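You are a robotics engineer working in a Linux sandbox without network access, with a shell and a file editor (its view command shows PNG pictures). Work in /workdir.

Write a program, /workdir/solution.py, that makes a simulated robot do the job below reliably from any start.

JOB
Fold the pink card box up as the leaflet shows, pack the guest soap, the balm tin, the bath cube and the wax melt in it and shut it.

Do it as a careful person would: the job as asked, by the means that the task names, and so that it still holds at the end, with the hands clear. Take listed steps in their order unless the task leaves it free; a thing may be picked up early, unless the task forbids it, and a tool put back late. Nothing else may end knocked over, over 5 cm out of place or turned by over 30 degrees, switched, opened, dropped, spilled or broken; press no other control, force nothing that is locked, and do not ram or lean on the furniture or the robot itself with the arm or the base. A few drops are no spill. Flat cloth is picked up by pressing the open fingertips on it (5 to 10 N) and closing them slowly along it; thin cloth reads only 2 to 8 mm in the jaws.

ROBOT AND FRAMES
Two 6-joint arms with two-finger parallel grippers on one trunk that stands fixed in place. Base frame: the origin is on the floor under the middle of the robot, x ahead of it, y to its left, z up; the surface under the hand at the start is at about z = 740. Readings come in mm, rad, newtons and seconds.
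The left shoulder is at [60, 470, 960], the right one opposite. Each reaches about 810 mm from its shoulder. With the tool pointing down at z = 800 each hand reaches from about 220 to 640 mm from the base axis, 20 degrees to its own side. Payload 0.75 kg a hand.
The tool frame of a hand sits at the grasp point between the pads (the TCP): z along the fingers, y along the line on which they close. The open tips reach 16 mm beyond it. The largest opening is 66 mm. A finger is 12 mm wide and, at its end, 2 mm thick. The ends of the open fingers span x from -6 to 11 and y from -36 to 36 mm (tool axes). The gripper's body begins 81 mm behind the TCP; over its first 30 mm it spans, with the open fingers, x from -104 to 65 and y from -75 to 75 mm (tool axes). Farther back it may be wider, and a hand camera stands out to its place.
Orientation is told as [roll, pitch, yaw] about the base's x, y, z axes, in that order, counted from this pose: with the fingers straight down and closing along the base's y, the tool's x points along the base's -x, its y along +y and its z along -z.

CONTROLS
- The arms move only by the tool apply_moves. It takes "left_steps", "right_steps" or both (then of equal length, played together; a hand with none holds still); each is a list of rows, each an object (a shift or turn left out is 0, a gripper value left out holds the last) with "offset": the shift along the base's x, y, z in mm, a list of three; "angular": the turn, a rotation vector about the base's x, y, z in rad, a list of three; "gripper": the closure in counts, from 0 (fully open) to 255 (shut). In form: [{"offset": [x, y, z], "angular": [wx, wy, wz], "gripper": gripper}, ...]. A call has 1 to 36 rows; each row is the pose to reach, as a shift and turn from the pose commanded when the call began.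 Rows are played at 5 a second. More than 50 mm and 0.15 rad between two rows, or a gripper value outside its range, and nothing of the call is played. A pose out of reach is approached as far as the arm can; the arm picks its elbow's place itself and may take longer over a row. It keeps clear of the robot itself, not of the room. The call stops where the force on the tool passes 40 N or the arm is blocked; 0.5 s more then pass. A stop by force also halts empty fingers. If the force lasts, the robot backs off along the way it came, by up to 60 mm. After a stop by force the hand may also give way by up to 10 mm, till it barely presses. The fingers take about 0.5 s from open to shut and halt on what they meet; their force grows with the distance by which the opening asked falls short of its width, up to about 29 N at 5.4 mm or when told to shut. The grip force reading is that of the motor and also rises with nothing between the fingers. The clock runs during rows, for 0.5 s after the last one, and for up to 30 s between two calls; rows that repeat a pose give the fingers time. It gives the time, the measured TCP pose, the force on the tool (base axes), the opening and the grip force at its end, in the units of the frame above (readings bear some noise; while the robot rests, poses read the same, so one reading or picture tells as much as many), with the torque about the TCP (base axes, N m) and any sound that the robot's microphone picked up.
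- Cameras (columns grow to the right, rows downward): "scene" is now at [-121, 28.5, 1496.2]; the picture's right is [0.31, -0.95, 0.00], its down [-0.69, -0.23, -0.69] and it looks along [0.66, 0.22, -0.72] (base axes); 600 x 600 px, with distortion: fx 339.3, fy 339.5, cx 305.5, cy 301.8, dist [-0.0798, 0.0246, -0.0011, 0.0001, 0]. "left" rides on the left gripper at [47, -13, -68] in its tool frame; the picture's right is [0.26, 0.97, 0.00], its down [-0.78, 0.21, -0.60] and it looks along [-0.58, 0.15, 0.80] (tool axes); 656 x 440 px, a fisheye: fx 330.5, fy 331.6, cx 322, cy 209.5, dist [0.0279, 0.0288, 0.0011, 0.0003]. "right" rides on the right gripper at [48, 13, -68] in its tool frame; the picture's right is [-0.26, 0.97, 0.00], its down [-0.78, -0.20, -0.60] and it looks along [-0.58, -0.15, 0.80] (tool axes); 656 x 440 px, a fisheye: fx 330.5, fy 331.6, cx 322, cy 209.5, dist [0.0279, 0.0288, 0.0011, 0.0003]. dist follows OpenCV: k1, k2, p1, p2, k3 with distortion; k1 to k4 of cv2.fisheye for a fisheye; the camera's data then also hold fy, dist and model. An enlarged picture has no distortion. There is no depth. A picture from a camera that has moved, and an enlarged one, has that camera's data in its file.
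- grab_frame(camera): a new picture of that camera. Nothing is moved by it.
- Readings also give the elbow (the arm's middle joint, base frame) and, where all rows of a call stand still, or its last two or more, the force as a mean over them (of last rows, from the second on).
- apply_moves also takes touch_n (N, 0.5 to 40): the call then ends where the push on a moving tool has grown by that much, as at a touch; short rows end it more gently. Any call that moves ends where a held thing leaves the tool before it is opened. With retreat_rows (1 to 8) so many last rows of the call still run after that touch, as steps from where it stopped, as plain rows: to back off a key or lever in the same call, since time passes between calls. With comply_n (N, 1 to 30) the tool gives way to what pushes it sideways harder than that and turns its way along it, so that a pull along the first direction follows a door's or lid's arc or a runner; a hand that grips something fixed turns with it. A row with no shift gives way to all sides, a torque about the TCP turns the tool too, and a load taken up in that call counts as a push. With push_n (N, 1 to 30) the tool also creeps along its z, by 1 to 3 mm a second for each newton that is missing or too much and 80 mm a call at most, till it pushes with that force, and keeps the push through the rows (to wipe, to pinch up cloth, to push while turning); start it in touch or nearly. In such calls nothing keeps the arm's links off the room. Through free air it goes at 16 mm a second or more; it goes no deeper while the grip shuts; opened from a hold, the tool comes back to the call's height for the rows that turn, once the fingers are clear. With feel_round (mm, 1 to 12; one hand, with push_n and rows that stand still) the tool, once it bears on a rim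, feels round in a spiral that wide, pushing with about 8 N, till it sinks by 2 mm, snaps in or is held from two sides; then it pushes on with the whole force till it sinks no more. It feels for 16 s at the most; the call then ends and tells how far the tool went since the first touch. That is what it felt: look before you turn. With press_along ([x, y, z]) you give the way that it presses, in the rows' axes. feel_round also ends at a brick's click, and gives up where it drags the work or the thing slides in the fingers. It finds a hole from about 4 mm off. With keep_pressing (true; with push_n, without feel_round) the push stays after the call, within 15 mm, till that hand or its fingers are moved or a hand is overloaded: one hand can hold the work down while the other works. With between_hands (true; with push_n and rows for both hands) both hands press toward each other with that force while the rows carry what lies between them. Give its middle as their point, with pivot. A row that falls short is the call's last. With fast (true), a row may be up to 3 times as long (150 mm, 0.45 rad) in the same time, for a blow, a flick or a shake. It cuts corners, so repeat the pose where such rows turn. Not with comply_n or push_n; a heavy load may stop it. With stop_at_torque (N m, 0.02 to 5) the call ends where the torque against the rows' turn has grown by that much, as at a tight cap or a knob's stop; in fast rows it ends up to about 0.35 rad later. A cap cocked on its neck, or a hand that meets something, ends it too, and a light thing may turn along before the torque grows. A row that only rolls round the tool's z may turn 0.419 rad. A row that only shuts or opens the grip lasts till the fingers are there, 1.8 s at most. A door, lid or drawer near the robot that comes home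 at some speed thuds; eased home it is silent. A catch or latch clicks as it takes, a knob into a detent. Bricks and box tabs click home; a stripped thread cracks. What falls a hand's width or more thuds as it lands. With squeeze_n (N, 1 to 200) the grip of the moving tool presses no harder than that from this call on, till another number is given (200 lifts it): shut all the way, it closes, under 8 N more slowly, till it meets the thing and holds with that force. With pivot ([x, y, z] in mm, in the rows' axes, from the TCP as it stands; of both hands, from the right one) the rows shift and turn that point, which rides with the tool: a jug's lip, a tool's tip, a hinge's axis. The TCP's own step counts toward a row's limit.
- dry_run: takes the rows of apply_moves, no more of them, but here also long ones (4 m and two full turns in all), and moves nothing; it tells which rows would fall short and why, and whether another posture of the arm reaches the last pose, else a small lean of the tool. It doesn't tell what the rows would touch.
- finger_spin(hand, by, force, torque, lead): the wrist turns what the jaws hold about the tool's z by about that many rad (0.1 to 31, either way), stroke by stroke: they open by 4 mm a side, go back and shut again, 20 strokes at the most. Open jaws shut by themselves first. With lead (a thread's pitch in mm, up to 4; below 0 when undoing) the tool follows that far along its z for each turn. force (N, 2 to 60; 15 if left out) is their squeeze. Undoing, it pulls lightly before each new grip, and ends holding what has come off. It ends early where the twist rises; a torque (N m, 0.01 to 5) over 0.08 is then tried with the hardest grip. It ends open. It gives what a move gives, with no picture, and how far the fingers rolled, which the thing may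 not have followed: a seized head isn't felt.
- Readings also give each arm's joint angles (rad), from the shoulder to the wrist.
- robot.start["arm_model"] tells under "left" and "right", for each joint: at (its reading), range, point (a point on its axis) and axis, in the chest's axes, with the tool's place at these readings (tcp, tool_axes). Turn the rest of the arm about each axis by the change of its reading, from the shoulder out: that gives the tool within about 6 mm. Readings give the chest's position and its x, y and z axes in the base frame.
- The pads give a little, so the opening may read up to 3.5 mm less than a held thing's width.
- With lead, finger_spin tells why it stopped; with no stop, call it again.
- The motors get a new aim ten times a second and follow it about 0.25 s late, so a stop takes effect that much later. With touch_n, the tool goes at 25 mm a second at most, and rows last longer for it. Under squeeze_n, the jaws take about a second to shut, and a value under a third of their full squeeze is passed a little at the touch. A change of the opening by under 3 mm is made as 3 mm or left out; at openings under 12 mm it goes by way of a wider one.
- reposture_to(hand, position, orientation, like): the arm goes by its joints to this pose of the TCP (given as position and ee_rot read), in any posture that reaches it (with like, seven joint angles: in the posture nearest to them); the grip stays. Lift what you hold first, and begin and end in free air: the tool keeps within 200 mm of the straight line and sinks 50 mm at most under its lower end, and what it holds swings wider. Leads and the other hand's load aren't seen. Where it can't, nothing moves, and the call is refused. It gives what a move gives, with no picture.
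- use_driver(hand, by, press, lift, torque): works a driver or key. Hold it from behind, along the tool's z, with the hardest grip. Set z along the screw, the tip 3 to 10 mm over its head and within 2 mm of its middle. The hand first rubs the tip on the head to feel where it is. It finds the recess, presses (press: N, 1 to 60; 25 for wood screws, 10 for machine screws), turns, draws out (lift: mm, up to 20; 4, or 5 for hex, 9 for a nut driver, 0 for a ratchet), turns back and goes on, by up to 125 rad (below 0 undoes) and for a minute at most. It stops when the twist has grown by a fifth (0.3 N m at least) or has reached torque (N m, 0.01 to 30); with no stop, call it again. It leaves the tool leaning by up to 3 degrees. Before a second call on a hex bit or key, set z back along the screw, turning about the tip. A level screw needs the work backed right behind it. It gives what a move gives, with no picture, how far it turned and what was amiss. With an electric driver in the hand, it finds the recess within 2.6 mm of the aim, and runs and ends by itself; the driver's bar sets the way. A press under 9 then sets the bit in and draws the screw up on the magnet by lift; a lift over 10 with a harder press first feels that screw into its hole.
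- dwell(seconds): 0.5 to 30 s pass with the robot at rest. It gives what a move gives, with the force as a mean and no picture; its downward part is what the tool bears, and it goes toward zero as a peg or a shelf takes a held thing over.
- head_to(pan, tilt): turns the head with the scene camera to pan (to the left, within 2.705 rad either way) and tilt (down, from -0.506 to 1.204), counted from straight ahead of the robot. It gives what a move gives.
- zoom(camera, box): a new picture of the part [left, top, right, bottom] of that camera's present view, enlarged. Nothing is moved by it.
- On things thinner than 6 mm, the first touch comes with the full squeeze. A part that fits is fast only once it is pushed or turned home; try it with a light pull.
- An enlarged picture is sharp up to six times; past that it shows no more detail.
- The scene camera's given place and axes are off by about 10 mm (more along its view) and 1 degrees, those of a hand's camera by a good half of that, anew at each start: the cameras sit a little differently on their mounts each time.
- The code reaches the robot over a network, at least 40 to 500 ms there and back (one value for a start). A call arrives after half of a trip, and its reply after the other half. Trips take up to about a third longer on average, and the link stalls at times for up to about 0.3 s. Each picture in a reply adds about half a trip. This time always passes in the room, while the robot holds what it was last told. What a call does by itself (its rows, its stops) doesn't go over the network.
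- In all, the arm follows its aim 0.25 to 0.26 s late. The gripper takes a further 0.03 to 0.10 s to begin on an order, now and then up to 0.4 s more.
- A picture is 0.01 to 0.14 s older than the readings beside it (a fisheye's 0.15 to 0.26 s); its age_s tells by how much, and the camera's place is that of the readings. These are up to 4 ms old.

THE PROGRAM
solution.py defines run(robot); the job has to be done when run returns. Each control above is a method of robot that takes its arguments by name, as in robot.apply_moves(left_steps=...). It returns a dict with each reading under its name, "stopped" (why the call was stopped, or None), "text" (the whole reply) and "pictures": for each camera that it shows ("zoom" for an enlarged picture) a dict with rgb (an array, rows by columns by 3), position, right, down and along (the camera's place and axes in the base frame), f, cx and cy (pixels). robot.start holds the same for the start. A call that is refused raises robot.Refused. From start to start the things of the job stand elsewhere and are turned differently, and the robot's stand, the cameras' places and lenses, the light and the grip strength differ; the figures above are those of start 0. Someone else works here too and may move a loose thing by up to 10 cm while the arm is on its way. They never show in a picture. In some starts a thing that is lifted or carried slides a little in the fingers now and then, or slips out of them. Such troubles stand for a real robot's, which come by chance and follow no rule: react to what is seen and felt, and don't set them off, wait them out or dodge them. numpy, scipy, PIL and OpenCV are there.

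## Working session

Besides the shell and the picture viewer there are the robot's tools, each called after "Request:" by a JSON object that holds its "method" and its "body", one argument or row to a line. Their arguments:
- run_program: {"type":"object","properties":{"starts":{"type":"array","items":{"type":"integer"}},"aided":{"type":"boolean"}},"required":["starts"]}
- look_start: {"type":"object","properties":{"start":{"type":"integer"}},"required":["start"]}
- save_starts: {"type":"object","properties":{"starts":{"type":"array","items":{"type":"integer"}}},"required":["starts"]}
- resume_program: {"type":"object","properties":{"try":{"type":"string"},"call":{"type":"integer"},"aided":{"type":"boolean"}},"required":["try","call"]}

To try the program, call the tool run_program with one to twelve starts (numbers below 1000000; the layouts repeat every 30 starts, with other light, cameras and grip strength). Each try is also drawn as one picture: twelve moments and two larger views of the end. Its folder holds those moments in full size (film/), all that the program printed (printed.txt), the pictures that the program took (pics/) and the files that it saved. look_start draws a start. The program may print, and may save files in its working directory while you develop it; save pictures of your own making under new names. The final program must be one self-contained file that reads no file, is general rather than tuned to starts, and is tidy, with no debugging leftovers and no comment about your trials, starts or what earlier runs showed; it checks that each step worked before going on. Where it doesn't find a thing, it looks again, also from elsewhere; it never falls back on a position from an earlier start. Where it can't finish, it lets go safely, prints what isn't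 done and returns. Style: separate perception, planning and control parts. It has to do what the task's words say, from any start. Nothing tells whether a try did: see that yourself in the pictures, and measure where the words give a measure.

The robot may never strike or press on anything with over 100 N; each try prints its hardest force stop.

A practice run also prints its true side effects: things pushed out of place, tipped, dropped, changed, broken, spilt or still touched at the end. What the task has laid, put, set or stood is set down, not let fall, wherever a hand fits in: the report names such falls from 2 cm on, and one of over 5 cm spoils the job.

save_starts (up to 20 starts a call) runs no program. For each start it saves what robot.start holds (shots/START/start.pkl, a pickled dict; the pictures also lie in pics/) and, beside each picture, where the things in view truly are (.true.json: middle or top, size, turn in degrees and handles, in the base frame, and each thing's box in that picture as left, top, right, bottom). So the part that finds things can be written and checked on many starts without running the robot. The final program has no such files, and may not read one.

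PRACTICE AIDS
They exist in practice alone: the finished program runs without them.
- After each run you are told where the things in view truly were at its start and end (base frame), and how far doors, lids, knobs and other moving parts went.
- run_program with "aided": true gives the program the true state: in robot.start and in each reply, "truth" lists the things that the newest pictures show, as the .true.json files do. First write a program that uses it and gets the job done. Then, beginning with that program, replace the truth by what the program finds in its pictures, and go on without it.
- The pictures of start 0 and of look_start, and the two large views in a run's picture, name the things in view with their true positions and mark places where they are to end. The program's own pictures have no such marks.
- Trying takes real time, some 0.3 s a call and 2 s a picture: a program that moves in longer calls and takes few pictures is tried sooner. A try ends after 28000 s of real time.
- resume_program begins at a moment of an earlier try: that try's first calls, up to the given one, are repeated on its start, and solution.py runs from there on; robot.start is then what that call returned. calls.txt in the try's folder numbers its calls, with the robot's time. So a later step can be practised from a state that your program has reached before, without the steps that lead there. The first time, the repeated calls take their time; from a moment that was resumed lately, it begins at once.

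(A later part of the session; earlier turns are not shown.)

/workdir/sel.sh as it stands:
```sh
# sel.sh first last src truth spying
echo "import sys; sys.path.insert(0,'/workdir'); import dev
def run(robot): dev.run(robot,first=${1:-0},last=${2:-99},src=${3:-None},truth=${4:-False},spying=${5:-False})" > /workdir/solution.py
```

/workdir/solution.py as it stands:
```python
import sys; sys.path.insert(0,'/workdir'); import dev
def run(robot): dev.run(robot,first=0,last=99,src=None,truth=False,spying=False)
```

```bash
cd /workdir && cat geo.py carton.py core.py
```

```text
from functools import partial
from itertools import product
import cv2
import numpy as np
from scipy.ndimage import gaussian_filter1d,map_coordinates
from scipy.optimize import least_squares
from scipy.spatial import cKDTree
'## Geometry: mm, N and, except for joints and rotation vectors, degrees'
'# A pose of a hand is (position, axes, opening).'
UP=np.array([0.,0.,1.])
DOWNWARD=np.diag([-1.,1.,-1.])
HANDS=('left','right')
OTHER={'left':'right','right':'left'}
OPEN=66.
TIP=16.
TABLE=740.
class Setback(Exception):
    """A step did not go as planned."""
def sin(degrees): return np.sin(np.radians(degrees))
def cos(degrees): return np.cos(np.radians(degrees))
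def tan(degrees): return np.tan(np.radians(degrees))
def wrap(degrees): return (degrees+180)%360-180
def unit(vector): return np.asarray(vector,float)/np.linalg.norm(vector)
def cross(a,b): return np.array([a[1]*b[2]-a[2]*b[1],a[2]*b[0]-a[0]*b[2],a[0]*b[1]-a[1]*b[0]])
def turn(vector): return cv2.Rodrigues(np.asarray(vector,float))[0]
def spin(degrees,axis=UP): return turn(np.radians(degrees)*np.asarray(axis))
def turn_vector(R):
    vector=0.5*np.array([R[2,1]-R[1,2],R[0,2]-R[2,0],R[1,0]-R[0,1]]); sine=np.linalg.norm(vector)
    angle=np.arctan2(sine,0.5*(np.trace(R)-1))
    if angle>3: return cv2.Rodrigues(R)[0].ravel()
    return vector*(angle/sine) if sine>1e-12 else vector
def tool(pointing,closing):
    """Tool axes from the way the fingers point and, roughly, the line on which they close."""
    z=unit(pointing); y=unit(closing-z*np.dot(closing,z))
    return np.array([cross(y,z),y,z]).T
def shifted(pose,by,opening=None): return pose[0]+by,pose[1],pose[2] if opening is None else opening
def opened(pose,opening): return pose[0],pose[1],min(opening,OPEN)
def backed(pose,distance,opening=None): return shifted(pose,-distance*pose[1][:,2],opening)
def between(first,last,share):
    return first[0]+(last[0]-first[0])*share,turn(turn_vector(last[1]@first[1].T)*share)@first[1],first[2]+(last[2]-first[2])*share
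def shares(count): return np.arange(1,count+1)/count
def through(keys,step):
    """States on the way from the first key through the others, at most a step apart."""
    keys=np.array(keys,float)
    return [a+(b-a)*t for a,b in zip(keys,keys[1:]) for t in shares(int(np.abs(b-a).max()/step)+1)]
def sweep(first,last,step=12): return np.linspace(first,last,int(abs(last-first)/step)+2)
def rectangle(length,width): return np.array([(1,1),(-1,1),(-1,-1),(1,-1)])*(length/2,width/2)
def box_points(x,y,z,gap=14):
    grid=np.stack(np.meshgrid(*[sweep(*span,gap) for span in (x,y,z)],indexing='ij'),-1)
    shell=np.ones(grid.shape[:3],bool); shell[1:-1,1:-1,1:-1]=False
    return grid[shell]
_log=None
def log(*a):
    global _log
    if _log is None: _log=open('log.txt','w'); np.set_printoptions(suppress=True,precision=1,linewidth=200)
    print(*a,file=_log,flush=True)
from geo import *
'## The things of the job'
"# The carton's frame lies in the middle of its base: x toward the far side, y toward the front wall."
HALF_CARD=1.4
def mirrored(points): return [(-x,y) for x,y in points[::-1]]
def symmetric(points): return points+mirrored(points)
def panels():
    """Each panel's parent, a point of its crease, the way out from the crease and its outline, all in the flat blank."""
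    table={'base':(None,(0,-132.6),(0,1),symmetric([(96.5,-81.5),(96.5,81.5)])),
     'front wall':('base',(0,81.5),(0,1),symmetric([(97.5,81.5),(97.5,132.5)])),
     'wall top':('front wall',(0,132.5),(0,1),symmetric([(94,132.5),(93.7,139.5)])),
     'inner wall':('wall top',(0,139.5),(0,1),symmetric([(93.7,139.5),(92,188.3),(71,188.3),(69,191.2),(37,191.2),(35,188.3)])),
     'back wall':('base',(0,-81.5),(0,-1),symmetric([(96.5,-132.6),(96.5,-81.5)])),
     'lid':('back wall',(0,-132.6),(0,-1),symmetric([(92,-285.7),(92,-132.6)])),
     'flap':('lid',(0,-285.7),(0,-1),symmetric([(76.5,-327.6),(87,-285.7)]))}
    for end,sign,flip in (('far',1,list),('near',-1,mirrored)):
        side=end+' side'
        table[side]=('base',(96.5*sign,0),(sign,0),flip([(96.5,-78.2),(147.7,-78.2),(147.7,78.2),(96.5,78.2)]))
        table[end+' front ear']=(side,(123*sign,78.2),(0,1),flip([(99.5,78.2),(146,78.2),(146,118.5),(136.5,138),(99.5,138)]))
        table[end+' back ear']=(side,(123*sign,-78.2),(0,-1),flip([(99.5,-136),(136,-136),(146,-116),(146,-78.2),(99.5,-78.2)]))
        table[end+' wing']=('lid',(92*sign,-224),(sign,0),flip([(92,-278),(135.5,-262),(135.5,-186),(123,-163),(112,-149),(102,-141.5),(92,-139)]))
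    return table
PANELS=panels()
FRONT=('front wall','wall top','inner wall')
LOCKED={'front wall':90,'wall top':80,'inner wall':100}
CORNERS=('near side','far side','near front ear','far front ear')
BACK=('back wall','lid','flap')
TRAY=(300,130)
TRAY_FLOOR=746.
TREATS={'guest soap':(60,40,22),'balm tin':(42,42,19),'bath cube':(38,38,24),'wax melt':(50,36,18)}
def on_panel(name,out,along=0):
    """A place on a panel, measured from its crease."""
    _,point,way,_=PANELS[name]
    return [point[0]+out*way[0]-along*way[1],point[1]+out*way[1]+along*way[0],0]
def top_of(name):
    length,width,_=TREATS[name]
    if name=='balm tin': return np.array([(cos(a),sin(a)) for a in range(0,360,20)])*width/2
    return rectangle(length,width)
class Carton:
    """Where the carton lies and how far each crease is bent.

    The base's own angle lifts the front about the lid's crease."""
    def __init__(s,place,yaw,angles=None):
        s.place=np.array(place[:2],float); s.yaw=yaw; s.angles=angles or dict.fromkeys(PANELS,0.)
        s.frames={None:(spin(yaw),np.array([*s.place,TABLE+HALF_CARD]))}
        s.axes,s.centre=s.frame('base')
    def moved(s,place,yaw): return Carton(place,yaw,s.angles)
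    def bent(s,angles): return Carton(s.place,s.yaw,{**s.angles,**angles})
    def bent_to(s,names,angles): return s.bent(dict(zip(names,angles)))
    def tilted(s,angle): return s.bent({'base':angle})
    def angles_of(s,names): return tuple(s.angles[name] for name in names)
    def toward(s,other,share): return s.moved(s.place+share*(other.place-s.place),s.yaw+share*wrap(other.yaw-s.yaw))
    def is_near(s,other,distance,angle): return np.linalg.norm(s.place-other.place)<distance and abs(wrap(s.yaw-other.yaw))<angle
    def frame(s,name):
        """The turn and shift that take a panel from the flat blank to where it is."""
        if name not in s.frames:
            parent,point,out,_=PANELS[name]; R,shift=s.frame(parent)
            point=np.array([*point,0.]); fold=spin(s.angles[name],(out[1],-out[0],0))
            s.frames[name]=R@fold,shift+R@(point-fold@point)
        return s.frames[name]
    def at(s,name,points):
        R,shift=s.frame(name)
        return np.asarray(points,float)@R.T+shift
    def local(s,name,points):
        R,shift=s.frame(name)
        return (points-shift)@R
    def normal(s,name):
        """Out of the panel's inner face."""
        return s.frame(name)[0][:,2]
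    def faces(s,eye):
        """The corners of each panel's face that is turned to the eye."""
        return [s.at(name,[(x,y,side) for x,y in outline]) for name,(*_,outline) in PANELS.items() for side in [np.sign(s.local(name,eye)[2])*HALF_CARD]]
    def distance(s,points):
        """From each point to the nearest panel, taken as a rectangle."""
        nearest=np.inf
        for name,(*_,outline) in PANELS.items():
            local=s.local(name,points); local[...,:2]-=np.clip(local[...,:2],np.min(outline,0),np.max(outline,0))
            nearest=np.minimum(nearest,(local*local).sum(-1))
        return np.sqrt(nearest)-HALF_CARD
    def surface(s,names=tuple(PANELS)[1:]):
        """Points all over these panels."""
        points=[]
        for name in names:
            outline=np.float32(PANELS[name][3]); grid=product(*[sweep(a,b,10) for a,b in zip(outline.min(0),outline.max(0))])
            points.append(s.at(name,[(x,y,0) for x,y in grid if cv2.pointPolygonTest(outline,(float(x),float(y)),True)>-0.1]))
        return np.vstack(points)
    def raised_parts(s):
        points=s.surface()
        return points[points[:,2]>TABLE+9]
from geo import *
'## Control: the arms, their errors and their softness'
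JOINTS=[0,1,3,4,5,6]
CHEST=np.array([0,0,960.])
WORK_MIDDLE=np.array([400.,0,800])
'# For each joint: how far friction makes it trail (rad), its sag under load (rad per N m) and its stiffness (N m per rad).'
TRAIL=np.array([4,10.6,7.6,1.2,1.4,4.8])*1e-3
SAG=np.array([0,2.6,2.7,15,11,0])*1e-3
STIFFNESS=np.array([250,265,227,60,120,20.])
class Chain:
    """The kinematics of an arm as its joints read."""
    def __init__(s,model):
        s.at=np.array(model['at'])[JOINTS]; s.limits=np.array(model['range'])[JOINTS]
        s.points=np.array(model['point'])[JOINTS]+CHEST; s.axes=np.array([unit(axis) for axis in np.array(model['axis'])[JOINTS]])
        s.tcp=np.array(model['tcp'])+CHEST; U,_,V=np.linalg.svd(np.array(model['tool_axes']).T); s.tool_axes=U@V
        tcp,_,points,axes=s.forward(np.zeros(6)); s.sign=np.sign(axes.sum(1)); s.shoulder=points[1]
        upper=points[2]-points[1]; s.upper=np.linalg.norm(upper); s.crook=np.arctan2(upper[0],upper[2])
        s.fore=np.linalg.norm(points[4]-points[2]); s.hand=np.linalg.norm(tcp-points[4])
    def forward(s,q):
        """The tool's position and axes, and each joint's point and axis."""
        R=np.eye(3); shift=np.zeros(3); points=np.empty((6,3)); axes=np.empty((6,3))
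        for i in range(6):
            points[i]=R@s.points[i]+shift; axes[i]=R@s.axes[i]
            R=R@turn(s.axes[i]*(q[i]-s.at[i])); shift=points[i]-R@s.points[i]
        return R@s.tcp+shift,R@s.tool_axes,points,axes
    def inverse(s,position,R):
        """Joint angles with the elbow up and the wrist bent down."""
        wrist=position-s.hand*R[:,2]-s.shoulder
        bend=np.arccos(np.clip((wrist@wrist-s.upper**2-s.fore**2)/(2*s.upper*s.fore),-1,1))
        rise=np.arctan2(np.hypot(*wrist[:2]),wrist[2])-np.arctan2(s.fore*np.sin(bend),s.upper+s.fore*np.cos(bend))
        waist=np.arctan2(wrist[1],wrist[0]); M=turn([0,-rise-bend,0])@turn([0,0,-waist])@R
        return s.sign*[waist,rise-s.crook,bend+s.crook,np.arctan2(M[1,2],M[0,2]),np.arccos(np.clip(M[2,2],-1,1)),np.arctan2(M[2,1],-M[2,0])]
    def room(s,q):
        """How far the joints are from a limit, a straight wrist or a stretched elbow."""
        return min(q[4]-0.15,q[2]-s.crook-0.15,*(s.limits[:,1]-q),*(q-s.limits[:,0]))
    def levers(s,q):
        """Each joint's torque for each newton at the fingertips."""
        position,R,points,axes=s.forward(q)
        return np.cross(axes,position+TIP*R[:,2]-points)*1e-3
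    def weight(s,q):
        """Each joint's torque from the weight of the links."""
        _,R,points,axes=s.forward(q); upper,fore=points[2]-points[1],points[4]-points[2]
        links=[(1,0.8,points[1]+0.69*upper),(2,0.32,points[2]+0.35*fore),(3,0.41,points[2]+0.84*fore),(5,0.715,points[4]+R@[-10,0,96])]
        return np.array([-9.81e-3*sum(mass*cross(axes[i],middle-points[i])[2] for last,mass,middle in links if last>=i) for i in range(6)])
class Arm:
    """One arm, aimed at true poses.

    Its errors are those of the six joints, of the camera's mount and of its base, with turns in hundredths of a rad."""
    def __init__(s,name,start):
        s.name=name; s.chain=Chain(start['arm_model'][name]); s.errors=np.zeros(18); s.update(start)
        s.aim=s.q; s.heading=np.zeros(6); s.lessons=0; s.opening=OPEN; s.sent=(s.read[0]+8*UP,DOWNWARD)
    def update(s,reply):
        roll,pitch,yaw=reply[s.name+'_ee_rot']
        s.read=np.array(reply[s.name+'_position']),turn([0,0,yaw])@turn([0,pitch,0])@turn([roll,0,0])@DOWNWARD
        s.width=reply[s.name+'_width']; rounded=np.array(reply[s.name+'_joint angles'])[JOINTS]; q=s.chain.inverse(*s.read)
        s.q=q if np.abs(q-rounded).max()<0.01 else rounded
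    def true_pose(s,q,errors=None):
        errors=s.errors if errors is None else errors
        position,R=s.chain.forward(q+errors[:6]/100)[:2]; base=turn(errors[12:15]/100)
        return base@(position-WORK_MIDDLE)+WORK_MIDDLE+errors[15:],base@R
    def goal(s): return (*s.true_pose(s.aim),s.opening)
    def lag(s): return np.linalg.norm(s.true_pose(s.q)[0]-s.goal()[0])
    def joints_for(s,pose):
        base=turn(s.errors[12:15]/100).T
        return s.chain.inverse(base@(pose[0]-s.errors[15:]-WORK_MIDDLE)+WORK_MIDDLE,base@pose[1])-s.errors[:6]/100
    def room_at(s,pose): return s.chain.room(s.joints_for(pose))
    def camera(s,picture,q,errors=None):
        """The true axes and position of the camera that took this picture."""
        errors=s.errors if errors is None else errors
        read_position,read_R=s.chain.forward(q)[:2]; position,R=s.true_pose(q,errors)
        axes=read_R.T@np.array([picture[key] for key in ('right','down','along')]).T
        return R@turn(errors[6:9]/100)@axes,position+R@(read_R.T@(picture['position']-read_position)+errors[9:12])
    def command_for(s,q,force):
        """The pose to command so that the joints come to q and the fingertips push with this force."""
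        s.heading=np.clip(s.heading+(q-s.aim)/0.002,-1,1); s.aim=q
        return s.chain.forward(q+TRAIL*s.heading-SAG*s.chain.weight(q)+s.chain.levers(q)@force/STIFFNESS)[:2]
    def force_to_close_in(s):
        """The added force at the fingertips that would take up the present lag."""
        levers=s.chain.levers(s.aim)
        return np.linalg.solve(levers.T@(levers/STIFFNESS[:,None]),levers.T@(s.aim-s.q))
    def learn(s):
        """In free air, what is left of the lag is a bias of the commands."""
        wanted,reached=s.chain.forward(s.aim),s.chain.forward(s.q); s.lessons+=1; gain=max(1/s.lessons,0.15)
        s.sent=s.sent[0]+gain*(reached[0]-wanted[0]),turn(gain*turn_vector(reached[1]@wanted[1].T))@s.sent[1]
    def start_over(s,where_read):
        s.aim=s.q; s.lessons=0; s.sent=s.read if where_read else s.command_for(s.q,np.zeros(3))
def rows_between(first,last,shift,angle):
    turned=np.linalg.norm(turn_vector(last[1]@first[1].T))
    return max(1,int(np.ceil(max(np.linalg.norm(last[0]-first[0])/shift,turned/angle))))
class Motion:
    """Moves both arms; a move that is stopped or out of reach raises a Setback."""
    def __init__(s,robot):
        s.robot=robot; s.arms={hand:Arm(hand,robot.start) for hand in HANDS}; s.heard=''
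    def joints(s,hand,pose):
        q=s.arms[hand].joints_for(pose)
        if s.arms[hand].chain.room(q)<-0.04: raise Setback(f'the {hand} hand cannot reach')
        return q
    def go(s,**goals):
        """Through free air, straight in the joints."""
        ways={hand:s.joints(hand,goal)-s.arms[hand].aim for hand,goal in goals.items()}
        rows=int(max(np.abs(way/[.08,.08,.1,.14,.14,.14]).max() for way in ways.values()))+2
        s.play({hand:[(s.arms[hand].aim+way*t,goals[hand][2],np.zeros(3)) for t in [*shares(rows),1]] for hand,way in ways.items()})
        for hand in goals: s.arms[hand].learn()
    def move(s,step=30,wait=0,force=None,**options):
        """Along straight lines through each hand's poses, with one force for a hand or one for each pose."""
        paths={hand:options.pop(hand) for hand in HANDS if hand in options}
        tracks={hand:[] for hand in paths}; last={hand:s.arms[hand].goal() for hand in paths}
        for i in range(max(map(len,paths.values()))):
            poses={hand:path[min(i,len(path)-1)] for hand,path in paths.items()}
            rows=max(rows_between(last[hand],poses[hand],step,0.12) for hand in paths)
            for hand in paths:
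                loads=np.reshape((force or {}).get(hand,np.zeros(3)),(-1,3)); before,load=loads[np.clip([i-1,i],0,len(loads)-1)]
                for t in shares(rows):
                    pose=between(last[hand],poses[hand],t); tracks[hand].append((s.joints(hand,pose),pose[2],before+(load-before)*t))
            last=poses
        s.play({hand:track+track[-1:]*wait for hand,track in tracks.items()},**options)
    def insist(s,hand,pose,load,most):
        """Pushes toward the pose, as much harder as the arm lags."""
        for _ in range(2):
            load=load+0.7*s.arms[hand].force_to_close_in(); load=load*min(1,most/np.linalg.norm(load))
            s.move(**{hand:[pose]},force={hand:load})
    def play(s,tracks,**options):
        """Sends tracks of joint angles, opening and force as rows."""
        rows={hand:[] for hand in tracks}; last={hand:(*s.arms[hand].sent,s.arms[hand].opening) for hand in tracks}
        for states in zip(*tracks.values()):
            poses={hand:(*s.arms[hand].command_for(q,force),opening) for hand,(q,opening,force) in zip(tracks,states)}
            count=max(rows_between(last[hand],poses[hand],49,0.148) for hand in tracks)
            for hand in tracks: rows[hand]+=[between(last[hand],poses[hand],t) for t in shares(count)]
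            last=poses
        while any(rows.values()):
            steps={}
            for hand in tracks:
                arm=s.arms[hand]; batch,rows[hand]=rows[hand][:36],rows[hand][36:]
                steps[hand+'_steps']=[{'offset':(position-arm.sent[0]).tolist(),'angular':turn_vector(R@arm.sent[1].T).tolist(),'gripper':int(round(255*(1-opening/OPEN)))} for position,R,opening in batch]
                arm.sent,arm.opening=batch[-1][:2],batch[-1][2]
            reply=s.robot.apply_moves(**steps,**options); s.heard+=''.join(line for line in reply['text'].split('\n') if line.startswith('heard'))
            for arm in s.arms.values(): arm.update(reply)
            short='out of reach' in reply['text']
            if short or reply['stopped']:
                for hand in tracks if short else HANDS: s.arms[hand].start_over(where_read=not short)
                raise Setback(reply['stopped'] or 'a pose was out of reach')
```

```bash
cd /workdir && cat dev.py l.sh lk.py fake.py fall.sh
```

```text
# dev only: call counting, checkpoints, truth
import pickle,os,glob,time,traceback
import job,vision
from job import *
NAMES={'right side':'near side','left side':'far side','right front ear':'near front ear','left front ear':'far front ear','right back ear':'near back ear','left back ear':'far back ear','right lid wing':'near wing','left lid wing':'far wing','lid flap':'flap'}
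SHORT={'base':'tilt','front wall':'F','wall top':'T','inner wall':'I','back wall':'B','lid':'L','flap':'P',**{k:''.join(w[0] for w in k.split()) for k in PANELS if k[:3] in('far','nea')}}
PIVOT={'near wing':(-92.1,-209.3),'far wing':(92.1,-209.3)}
class Counted:
    def __init__(s,robot,n=0): s.robot=robot; s.n=n; s.start=robot.start; s.Refused=robot.Refused; s.truth=None; s.time=0
    def __getattr__(s,k):
        f=getattr(s.robot,k)
        def g(**kw):
            s.n+=1; r=f(**kw); s.time=r.get('time_s',s.time)
            if k in('zoom','grab_frame'): s.truth=r.get('truth')
            for l in r['text'].split('\n'):
                if k=='apply_moves' and not l.startswith(('left_','right_','time_s','chest','head pan','stops so far')) and 'joints allow' not in l and l: log('  text:',l[:200])
            return r
        return g
def from_truth(truth,old):
    """-> carton, names seen"""
    ang=dict(old.angles); P=[];Q=[]
    T={NAMES.get(t['name'][14:],t['name'][14:]):t for t in truth if t['name'].startswith('pink card box')}
    for k,t in T.items():
        if 'now' in t: ang[k]=t['now']
    c=Carton((0,0),0,{**ang,'base':0})
    for k,t in T.items():
        if k=='': P.append(c.centre); Q.append(t['centre'])
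        elif 'pivot' in t and (PANELS[k][0]=='base' or PANELS[k][0] in T): P.append(c.at(PANELS[k][0],[*PIVOT.get(k,PANELS[k][1]),0])); Q.append(t['pivot'])
    if len(P)<4: return old.bent(ang),set(T)
    P=np.array(P,float)-c.centre;Q=np.array(Q,float); U,_,V=np.linalg.svd((Q-Q.mean(0)).T@(P-P.mean(0))); R=U@np.diag([1,1,np.linalg.det(U@V)])@V
    t=Q.mean(0)-R@P.mean(0); yaw=np.degrees(np.arctan2(R[1,0],R[0,0])); tilt=np.degrees(np.arcsin(R[2,1])); tilt=tilt if tilt>3.5 else 0
    c=Carton((0,0),yaw,{**ang,'base':tilt}); c=c.moved(t[:2]-c.centre[:2],yaw); c.lift=t[2]-c.centre[2]
    return c,set(T)
def show(c,old=None):
    return f"({c.place[0]:.0f},{c.place[1]:.0f},{c.yaw:.1f}) "+' '.join(f"{SHORT[k]}={v:.0f}" for k,v in c.angles.items() if abs(v-(old.angles[k] if old else 0))>2.4)
def differ(a,b,seen=()):
    d=a.place-b.place; dy=wrap(a.yaw-b.yaw)
    return (f"d({d[0]:.1f},{d[1]:.1f},{dy:.1f}) " if np.abs(d).max()>1.5 or abs(dy)>.7 else '')+' '.join(f"{SHORT[k]}{v-b.angles[k]:+.0f}" for k,v in a.angles.items() if (k in seen or k=='base') and abs(v-b.angles[k])>(3.5 if k in('lid','base') else 6))
class Sure:
    doubt=dict.fromkeys(PANELS,0); share=1
class DevEyes(Eyes):
    use_truth=False; gauge=None; last=None; true=None
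    def close_view(s,*a):
        s.view=Eyes.close_view(s,*a); return s.view
    def settle(s,*a):
        c=Eyes.settle(s,*a); r=s.room
        log('  room edge',r.edge,'leaflet',r.leaflet,'tray',r.tray,r.tray_yaw,'right %.0f'%r.tray_right,show(c))
        if s.robot.truth: s.gauge=(from_truth(s.robot.truth,c)[0],c); s.true=c; log('  gauge',differ(*s.gauge))
        return c
    def truly(s,expected):
        a,b=s.gauge; t,seen=from_truth(s.robot.truth,s.true.bent({k:expected.angles[k] for k in expected.angles if s.last is None or expected.angles[k]!=s.last.angles[k]}))
        s.true=t if len(seen)<3 else t.moved(b.place+spin(b.yaw-a.yaw)[:2,:2]@(t.place-a.place),t.yaw+b.yaw-a.yaw); return s.true,seen
    def track(s,expected,loose):
        if not hasattr(s,'fixed'): s.fixed={'base'}
        if type(s.robot.robot).__name__=='Fake': s.tracker=Sure(); return expected.bent({k:expected.angles[k]-4 for k in BACK[:2] if k in loose and 24<expected.angles[k]<28})
        t0=time.time()
        c=Eyes.track(s,expected,loose); note=('q%.2f'%s.tracker.share if s.tracker.share<.9 else '')+''.join(f' {SHORT[k]}~' for k in loose if s.tracker.doubt[k]>6 and len(loose)<9 and k not in FRONT)
        view=s.view; t=seen=None
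        if s.robot.truth and s.gauge: t,seen=s.truly(expected)
        with open('looks.pkl','ab') as f: pickle.dump(dict(n=s.robot.n,picture={k:v for k,v in view.picture.items() if k!='rgb'},camera=view.camera,expected=expected,loose=dict(loose),fixed=set(s.fixed),true=t,seen=seen,got=c,hands={h:(*a.true_pose(a.q),a.width) for h,a in s.arms.items()}),f)
        log('   ',s.robot.n,show(c,s.last),('ERR '+differ(c,t,seen) if t and differ(c,t,seen) else ''),note); s.last=c
        return c
def spy(s):
    if s.eyes.gauge: s.robot_.zoom(camera='scene',box=[150,150,450,450]); log('      spy',' '.join(f"{t['name'][14:]}={t['now']:.0f}" for t in s.robot_.truth if t['name'][14:] in(('back wall','lid','lid flap') if s.carton.angles['front wall']>80 else FRONT)))
job.Eyes=DevEyes
def link(j,robot): j.robot_=j.motion.robot=j.eyes.robot=robot
def run(robot,first=0,last=99,src=None,truth=False,spying=False):
    robot=Counted(robot); DevEyes.use_truth=truth
    if spying: job.spy=spy
    if isinstance(src,dict): n=int(os.getcwd().split('start')[-1]); run_,first=src[n]; src=f'{run_}_start{n}'
    if src:
        j=pickle.load(open(glob.glob(f'/workdir/runs/{src}*/ck_{first}.pkl')[0],'rb')); robot.n=j.n
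        if isinstance(j.holding,set): j.holding={h:[(0,-55),(0,-45)] for h in j.holding}; j.station=(front_station(j.eyes.room),j.slide_blank)
    else: j=Job(robot)
    for i,step in enumerate([*j.steps(),None] if 0 else each(j)):
        if i<first: continue
        j.n=robot.n; link(j,None); j.eyes.view=j.eyes.tracker=None; pickle.dump(j,open(f'ck_{i}.pkl','wb')); link(j,robot)
        log('==',i,'call',robot.n,'t',robot.time)
        if i==last or step is None: break
        try: step()
        except Unfinished as e: log('!! UNFINISHED',e); j.get_clear(); break
        except Exception: log(traceback.format_exc()); raise
def each(j):
    yield from j.steps()
    yield None
# l.sh RUNGLOB [from step] [to step]
for d in $(ls -d /workdir/runs/$1*); do echo "#### $(basename $d)"
awk -v a=${2:-0} -v b=${3:-99} '/^== /{s=$2} s>=a && s<=b' $d/log.txt | grep -v "^  plan.*margin [1-3][0-9]$" | sed 's/^ *//; s/ call / c/; s/\.\([0-9]\)[0-9]\{3,\}/.\1/g; s/  */ /g; s/\[ /[/g; s/ \]/]/g' | tr '\n' '@' | sed 's/@\([^=]\)/ ; \1/g' | tr '@' '\n'; done
# dataset of looks
import sys,pickle,glob,os; sys.path.insert(0,'/workdir')
from dev import *
from PIL import Image
def looks(run):
    out=[]
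    for d in sorted(glob.glob(f'/workdir/runs/{run}*')):
        if not os.path.exists(d+'/looks.pkl'): continue
        f=open(d+'/looks.pkl','rb'); files=sorted(glob.glob(d+'/pics/*zoom.png'),key=lambda p:int(os.path.basename(p).split('_')[0])); calls=[int(l.split()[0]) for l in open(d+'/calls.txt') if ' zoom' in l]; pics=dict(zip(calls[::-1],files[::-1]))
        while True:
            try: L=pickle.load(f)
            except EOFError: break
            L['dir']=os.path.basename(d); L['file']=pics.get(L['n']); out.append(L)
    return out
def view_of(L):
    P={**L['picture'],'rgb':np.array(Image.open(L['file']).convert('RGB'))}; k=1100/P['f']
    if k<.9:
        n=int(600*k); k=n/600; P.update(rgb=cv2.resize(P['rgb'],(n,n),interpolation=cv2.INTER_AREA),f=P['f']*k,cx=(P['cx']+.5)*k-.5,cy=(P['cy']+.5)*k-.5)
        if 'fy' in P: P['fy']*=k
    return View(P,L['camera'])
def draw(im,view,c,col):
    k=im.shape[0]/view.rgb.shape[0]
    for name,(*_,o) in PANELS.items():
        cv2.polylines(im,[np.int32(((view.project(c.at(name,np.pad(o,((0,0),(0,1)))))+.5)*k-.5)*16)],True,col,1,cv2.LINE_AA,4)
def sheet(items,cols,S,path='/workdir/tmp/a.png'):
    W=np.zeros((((len(items)+cols-1)//cols)*S,cols*S,3),np.uint8)
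    for i,(L,cs) in enumerate(items):
        v=view_of(L); im=cv2.resize(v.picture['rgb'],(S,S),interpolation=cv2.INTER_AREA)
        for c,col in cs: draw(im,v,c,col)
        cv2.putText(im,f"{L['dir'][:3]}/{L['dir'][9:]} {L['n']}",(3,14),0,.5,(255,255,0),1); W[i//cols*S:(i//cols+1)*S,i%cols*S:(i%cols+1)*S]=im
    Image.fromarray(W).save(path)
if __name__=='__main__':
    Ls=looks(sys.argv[1]); ns=[int(a) for a in sys.argv[4:]]
    sheet([(L,[]) for L in Ls if not ns or L['n'] in ns],int(sys.argv[2]),int(sys.argv[3]))
# offline dry run with a perfectly tracking arm (checks reach and typos):  fake.py LAYOUT...
import sys,pickle,os; sys.path.insert(0,'/workdir')
import dev,job,geo
from dev import *
from core import *
from scipy.spatial.transform import Rotation as Rot
class Fake:
    fake=1; wall=0
    class Refused(Exception): pass
    def __init__(s,n):
        s.start=pickle.load(open(f'/workdir/shots/{n}/start.pkl','rb')); s.r=dict(s.start,text='',stopped=None,time_s=0)
        s.a={h:Arm(h,s.start) for h in HANDS}; s.cmd={h:s.a[h].sent for h in HANDS}; s.soft=0
    def apply_moves(s,**k):
        s.soft=k.get('squeeze_n',s.soft)
        for h in HANDS:
            if h+'_steps' not in k: continue
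            p0,R0=s.cmd[h]; a=s.a[h]; row=k[h+'_steps'][-1]; p,R=p0+row['offset'],turn(row['angular'])@R0; a.q=a.chain.inverse(p,R)
            assert all(0<=r['gripper']<=255 for r in k[h+'_steps'])
            s.cmd[h]=(p,R); a.q=a.q+SAG*a.chain.weight(a.q); q=np.zeros(7); q[JOINTS]=a.q; p,R=a.chain.forward(a.q)[:2]
            s.r[h+'_joint angles']=q; s.r[h+'_position']=p; s.r[h+'_ee_rot']=Rot.from_matrix(R@DOWNWARD.T).as_euler('xyz'); s.r[h+'_width']=max(38 if s.soft==16 else 8.5 if Fake.wall and h=='left' else 2,66*(1-row['gripper']/255)); n=len(k[h+'_steps'])
        s.r['time_s']=round(s.r['time_s']+.2*n+.8,1)
        return dict(s.r,text='heard: click, click' if s.soft==9 else '')
    def dwell(s,**k): return dict(s.r)
ROLL=Job.roll_front
def layout(n):
    import json
    st=pickle.load(open(f'/workdir/shots/{n}/start.pkl','rb')); L=pickle.load(open('/workdir/tmp/layouts2.pkl','rb')); return L[n]
def dry(n,last=99):
    blank,room,treats=layout(n)
    def survey(s): s.park(*HANDS); s.carton=blank; s.eyes.room=room; s.plan.obstacles=room.obstacles; s.eyes.treats=dict(treats); [s.plan.tour(h,blank) for h in HANDS]
    Fake.wall=0
    if os.environ.get('S2'): x,y,th=eval(os.environ['S2']); job.back_station=lambda room:Carton((x,min(y,room.tray_right-150)),th)
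    def roll(s): Fake.wall=1; ROLL(s)
    Job.roll_front=roll; Job.survey=survey; DevEyes.find_treats=lambda s,c:0; DevEyes.spot_treats=lambda *a:1
    geo._log=None; dev.run(Fake(n),last=last)
if __name__=='__main__':
    for n in map(int,sys.argv[1:]):
        os.makedirs(f'/workdir/tmp/f{n}',exist_ok=True); os.chdir(f'/workdir/tmp/f{n}'); t=time.time()
        try: dry(n)
        except Exception: traceback.print_exc()
        step=0; out=[]
        for l in open('log.txt'):
            w=l.split()
            if w[0]=='==': step=w[1]; T=w[-1]
            elif w[0]=='plan' and int(w[-1])<int(os.environ.get('M',8)): out.append(f'{step}{w[1][0]}:{w[-1]}')
            elif w[0]=='!!': out.append(f"{step}:{' '.join(w[1:])}".replace('SETBACK the ','').replace(' hand has',''))
        print(n,'T',T,'cpu %.0f'%(time.time()-t),' | '.join(dict.fromkeys(out)),flush=True)
export OMP_NUM_THREADS=1 OPENBLAS_NUM_THREADS=1; cd /workdir
python3 fake.py $(seq 0 2 28) > tmp/fa.txt 2>&1 &
python3 fake.py $(seq 1 2 29) > tmp/fb.txt 2>&1; wait; cat tmp/fa.txt tmp/fb.txt | sort -n | cut -c1-200 | sed 's/ cpu [0-9]*//'
```

```bash
cd /workdir && bash sel.sh 0 4 None False False && cat solution.py
```

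```text
import sys; sys.path.insert(0,'/workdir'); import dev
def run(robot): dev.run(robot,first=0,last=4,src=None,truth=False,spying=False)
```

Request:
{"method": "run_program", "body": {
  "starts": [91,132],
  "aided": true
}}

```text
start 91: the program ran to its end; ended at 227 s after 101 calls; force stops 0; side effects: none; picture: runs/075_start91/film.png
truly, at the start (base frame, mm): pink card box middle [468.0, -6.0, 741.0], turned 172.0 degrees; guest soap middle [328.0, 344.0, 757.0], turned -89.0 degrees; pink card box inside top [467.0, -7.0, 743.0], turned 172.0 degrees; balm tin middle [395.0, 319.0, 755.0], turned -93.0 degrees; bath cube middle [462.0, 345.0, 758.0], turned -100.0 degrees; wax melt middle [529.0, 322.0, 755.0], turned -87.0 degrees; pink card box right side middle [347.0, 12.0, 741.0], turned to 0.0 degrees (shut 90.0, open 0.0); pink card box right front ear middle [363.0, 118.0, 741.0], turned to -0.0 degrees (shut 90.0, open 0.0); pink card box right back ear middle [331.0, -94.0, 741.0], turned to 0.0 degrees (shut 90.0, open 0.0); pink card box front wall middle [483.0, 100.0, 741.0], turned to -0.0 degrees (shut 90.0, open 0.0); pink card box back wall middle [452.0, -112.0, 741.0], turned to -0.0 degrees (shut 90.0, open 0.0); pink card box wall top middle [487.0, 129.0, 741.0], turned to -0.0 degrees (shut 90.0, open 0.0); pink card box right lid wing middle [326.0, -200.0, 741.0], turned to 0.0 degrees (shut 90.0, open 0.0); pink card box inner wall middle [492.0, 157.0, 741.0], turned to -0.0 degrees (shut 90.0, open 0.0); treat tray middle [427.0, 323.0, 745.0], turned -93.0 degrees; pink card box lid middle [437.0, -213.0, 741.0], turned to 0.0 degrees (shut 90.0, open 0.0)
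truly, at the end (base frame, mm): pink card box middle [366.0, -35.0, 742.0], turned -149.0 degrees; guest soap middle [328.0, 344.0, 757.0], turned -89.0 degrees; pink card box inside top [367.0, -36.0, 743.0], turned -149.0 degrees; balm tin middle [395.0, 319.0, 755.0], turned -93.0 degrees; bath cube middle [462.0, 345.0, 758.0], turned -100.0 degrees; wax melt middle [529.0, 322.0, 755.0], turned -87.0 degrees; pink card box right lid wing middle [378.0, -274.0, 748.0], turned to 0.2 degrees (shut 90.0, open 0.0); treat tray middle [427.0, 323.0, 745.0], turned -93.0 degrees; pink card box lid flap middle [522.0, -298.0, 755.0], turned to 0.8 degrees (shut 90.0, open 0.0); pink card box right back ear middle [316.0, -189.0, 742.0], turned to 0.2 degrees (shut 90.0, open 0.0); pink card box lid middle [473.0, -215.0, 747.0], turned to 4.5 degrees (shut 90.0, open 0.0); blue jeans middle [631.0, -514.0, 780.0], its own corners (two of the hem, then the upper outer ends) [[500.0, -537.0, 785.0], [605.0, -613.0, 769.0], [710.0, -613.0, 746.0], [656.0, -516.0, 750.0]], the middle of its top edge [714.0, -528.0, 745.0], 22% lying open; orders basket middle [635.0, -514.0, 782.0], turned 0.0 degrees; purple t-shirt middle [625.0, 544.0, 780.0], its own corners (two of the hem, then the upper outer ends) [[621.0, 464.0, 746.0], [602.0, 539.0, 745.0], [723.0, 560.0, 745.0], [552.0, 483.0, 747.0]], the middle of its top edge [677.0, 634.0, 745.0], 17% lying open; returns basket middle [635.0, 535.0, 782.0], turned 0.0 degrees; pink card box back wall middle [421.0, -127.0, 742.0], turned to -0.0 degrees (shut 90.0, open 0.0)
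truly, parts that move: pink card box right side turns from 90 (shut) to 0 (open) degrees: 0 at the start, 0 to 0.2 on the way, 0.2 at the end; pink card box right front ear turns from 90 (shut) to 0 (open) degrees: -0 at the start, -0 to 0.1 on the way, 0.1 at the end; pink card box right back ear turns from 90 (shut) to 0 (open) degrees: 0 at the start, 0 to 0.2 on the way, 0.2 at the end; pink card box front wall turns from 90 (shut) to 0 (open) degrees: -0 at the start, -0 to -0 on the way, -0 at the end; pink card box back wall turns from 90 (shut) to 0 (open) degrees: -0 at the start, -0 to 0.1 on the way, -0 at the end; pink card box wall top turns from 90 (shut) to 0 (open) degrees: -0 at the start, -0 to -0 on the way, -0 at the end; pink card box right lid wing turns from 90 (shut) to 0 (open) degrees: 0 at the start, 0 to 0.2 on the way, 0.2 at the end; pink card box inner wall turns from 90 (shut) to 0 (open) degrees: -0 at the start, -0 to -0 on the way, 0 at the end

start 132: the program ran to its end; ended at 246 s after 86 calls; force stops 0; side effects: none; picture: runs/075_start132/film.png
truly, at the start (base frame, mm): pink card box middle [406.0, -98.0, 741.0], turned 161.0 degrees; guest soap middle [349.0, 233.0, 757.0], turned -88.0 degrees; pink card box inside top [405.0, -100.0, 743.0], turned 161.0 degrees; balm tin middle [416.0, 209.0, 755.0], turned -92.0 degrees; bath cube middle [483.0, 236.0, 758.0], turned -99.0 degrees; wax melt middle [550.0, 214.0, 755.0], turned -86.0 degrees; pink card box right side middle [291.0, -57.0, 741.0], turned to 0.0 degrees (shut 90.0, open 0.0); pink card box right front ear middle [327.0, 44.0, 741.0], turned to -0.0 degrees (shut 90.0, open 0.0); pink card box front wall middle [442.0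, 3.0, 741.0], turned to -0.0 degrees (shut 90.0, open 0.0); pink card box wall top middle [451.0, 31.0, 741.0], turned to -0.0 degrees (shut 90.0, open 0.0); pink card box right back ear middle [256.0, -158.0, 741.0], turned to 0.0 degrees (shut 90.0, open 0.0); pink card box back wall middle [370.0, -199.0, 741.0], turned to -0.0 degrees (shut 90.0, open 0.0); pink card box inner wall middle [461.0, 57.0, 741.0], turned to -0.0 degrees (shut 90.0, open 0.0); pink card box left side middle [521.0, -138.0, 741.0], turned to 0.0 degrees (shut 90.0, open 0.0); pink card box left front ear middle [557.0, -37.0, 741.0], turned to -0.0 degrees (shut 90.0, open 0.0); treat tray middle [448.0, 214.0, 745.0], turned -92.0 degrees
truly, at the end (base frame, mm): pink card box middle [369.0, -60.0, 742.0], turned -151.0 degrees; guest soap middle [349.0, 233.0, 757.0], turned -88.0 degrees; pink card box inside top [369.0, -61.0, 743.0], turned -151.0 degrees; balm tin middle [416.0, 209.0, 755.0], turned -92.0 degrees; bath cube middle [483.0, 236.0, 758.0], turned -99.0 degrees; wax melt middle [550.0, 214.0, 755.0], turned -86.0 degrees; pink card box right back ear middle [323.0, -207.0, 762.0], turned to 1.3 degrees (shut 90.0, open 0.0); pink card box right side middle [271.0, -114.0, 762.0], turned to 53.0 degrees (shut 90.0, open 0.0); pink card box right lid wing middle [371.0, -295.0, 770.0], turned to 0.4 degrees (shut 90.0, open 0.0); pink card box back wall middle [420.0, -154.0, 742.0], turned to -0.0 degrees (shut 90.0, open 0.0); pink card box lid middle [467.0, -239.0, 769.0], turned to 21.2 degrees (shut 90.0, open 0.0); pink card box right front ear middle [219.0, -19.0, 762.0], turned to 0.0 degrees (shut 90.0, open 0.0); pink card box front wall middle [317.0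, 34.0, 742.0], turned to 0.2 degrees (shut 90.0, open 0.0); pink card box lid flap middle [511.0, -318.0, 805.0], turned to 1.2 degrees (shut 90.0, open 0.0); pink card box left back ear middle [518.0, -99.0, 762.0], turned to 0.2 degrees (shut 90.0, open 0.0); pink card box wall top middle [303.0, 60.0, 742.0], turned to -0.0 degrees (shut 90.0, open 0.0)
truly, parts that move: pink card box right side turns from 90 (shut) to 0 (open) degrees: 0 at the start, 0 to 103.3 on the way, 53 at the end; pink card box right front ear turns from 90 (shut) to 0 (open) degrees: -0 at the start, -0 to -0 on the way, 0 at the end; pink card box front wall turns from 90 (shut) to 0 (open) degrees: -0 at the start, -0.1 to 0.3 on the way, 0.2 at the end; pink card box wall top turns from 90 (shut) to 0 (open) degrees: -0 at the start, -0.1 to -0 on the way, -0 at the end; pink card box right back ear turns from 90 (shut) to 0 (open) degrees: 0 at the start, 0 to 1.3 on the way, 1.3 at the end; pink card box back wall turns from 90 (shut) to 0 (open) degrees: -0 at the start, -2.6 to 7.9 on the way, -0 at the end; pink card box inner wall turns from 90 (shut) to 0 (open) degrees: -0 at the start, -0 to 0.2 on the way, 0 at the end; pink card box left side turns from 90 (shut) to 0 (open) degrees: 0 at the start, 0 to 101.4 on the way, 51.7 at the end
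```

```bash
cd /workdir && bash l.sh 075 && python3 lk.py 075_start91 4 400
```

```text
#### 075_start132
== 0 c0 t 0 ; calibration [2.6 2.9 0.7 87.2 0.9 0.5 0.6 0.8 0.7 1.1 1.3 0.4] ; calibration [0.8 0.6 0.5 0.5 0.6 0.6 0.9 0.7 1.1 1.2 0.4] ; room edge 250.0 leaflet 610.0 tray [439. 212.7 748.] 178.0 right 143 (405,-100,-19.4)  ; gauge d(1.4,1.6,-0.0) 
== 1 c33 t 99.1 ; 38 (378,-65,20.3)  ; 44 (365,-67,29.1) 
== 2 c44 t 138.3 ; plan left (2, 38, 30, 180) margin 9 ; 47 (365,-68,29.2)  ; 54 (365,-68,29.0) L=11  ; 61 (366,-69,29.0) L=28 
== 3 c61 t 174.9 ; 67 (365,-66,28.7) tilt=10 L=10  ; grip left 3.3 lag 3.1 ; 74 (366,-64,28.4) tilt=-0 L=20 fs=55  ; 76 (368,-64,28.2) tilt=21 L=23 fw=3 ERR d(1.6,0.5,-0.1)  ; grip right 3.0 lag 3.2 ; 84 (367,-61,29.0) tilt=-0 L=20 fw=-2 ns=56 ns~ ; 86 (368,-62,28.9) ns=53 
== 4 c86 t 244.9
#### 075_start91
== 0 c0 t 0 ; calibration [2.7 1.2 0.6 0.9 0.8 0.9 0.4 1.4 0.7 1.4 3. 1.2] ; room edge 255.0 leaflet 645.0 tray [429.1 321.4 748.] 176.0 right 246 (469,-10,-8.9)  ; gauge d(-0.6,4.8,0.5) 
== 1 c33 t 99.9 ; 38 (367,-35,30.2) 
== 2 c38 t 118.7 ; 42 (367,-36,30.2)  ; 49 (368,-37,30.1) L=4  ; 57 (369,-38,30.1)  ; 65 (369,-38,30.1)  ; 73 (369,-38,30.1)  ; 81 (369,-38,30.1)  ; 89 (369,-38,30.1)  ; 97 (370,-38,30.1)  ; !! UNFINISHED folding the lid
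```

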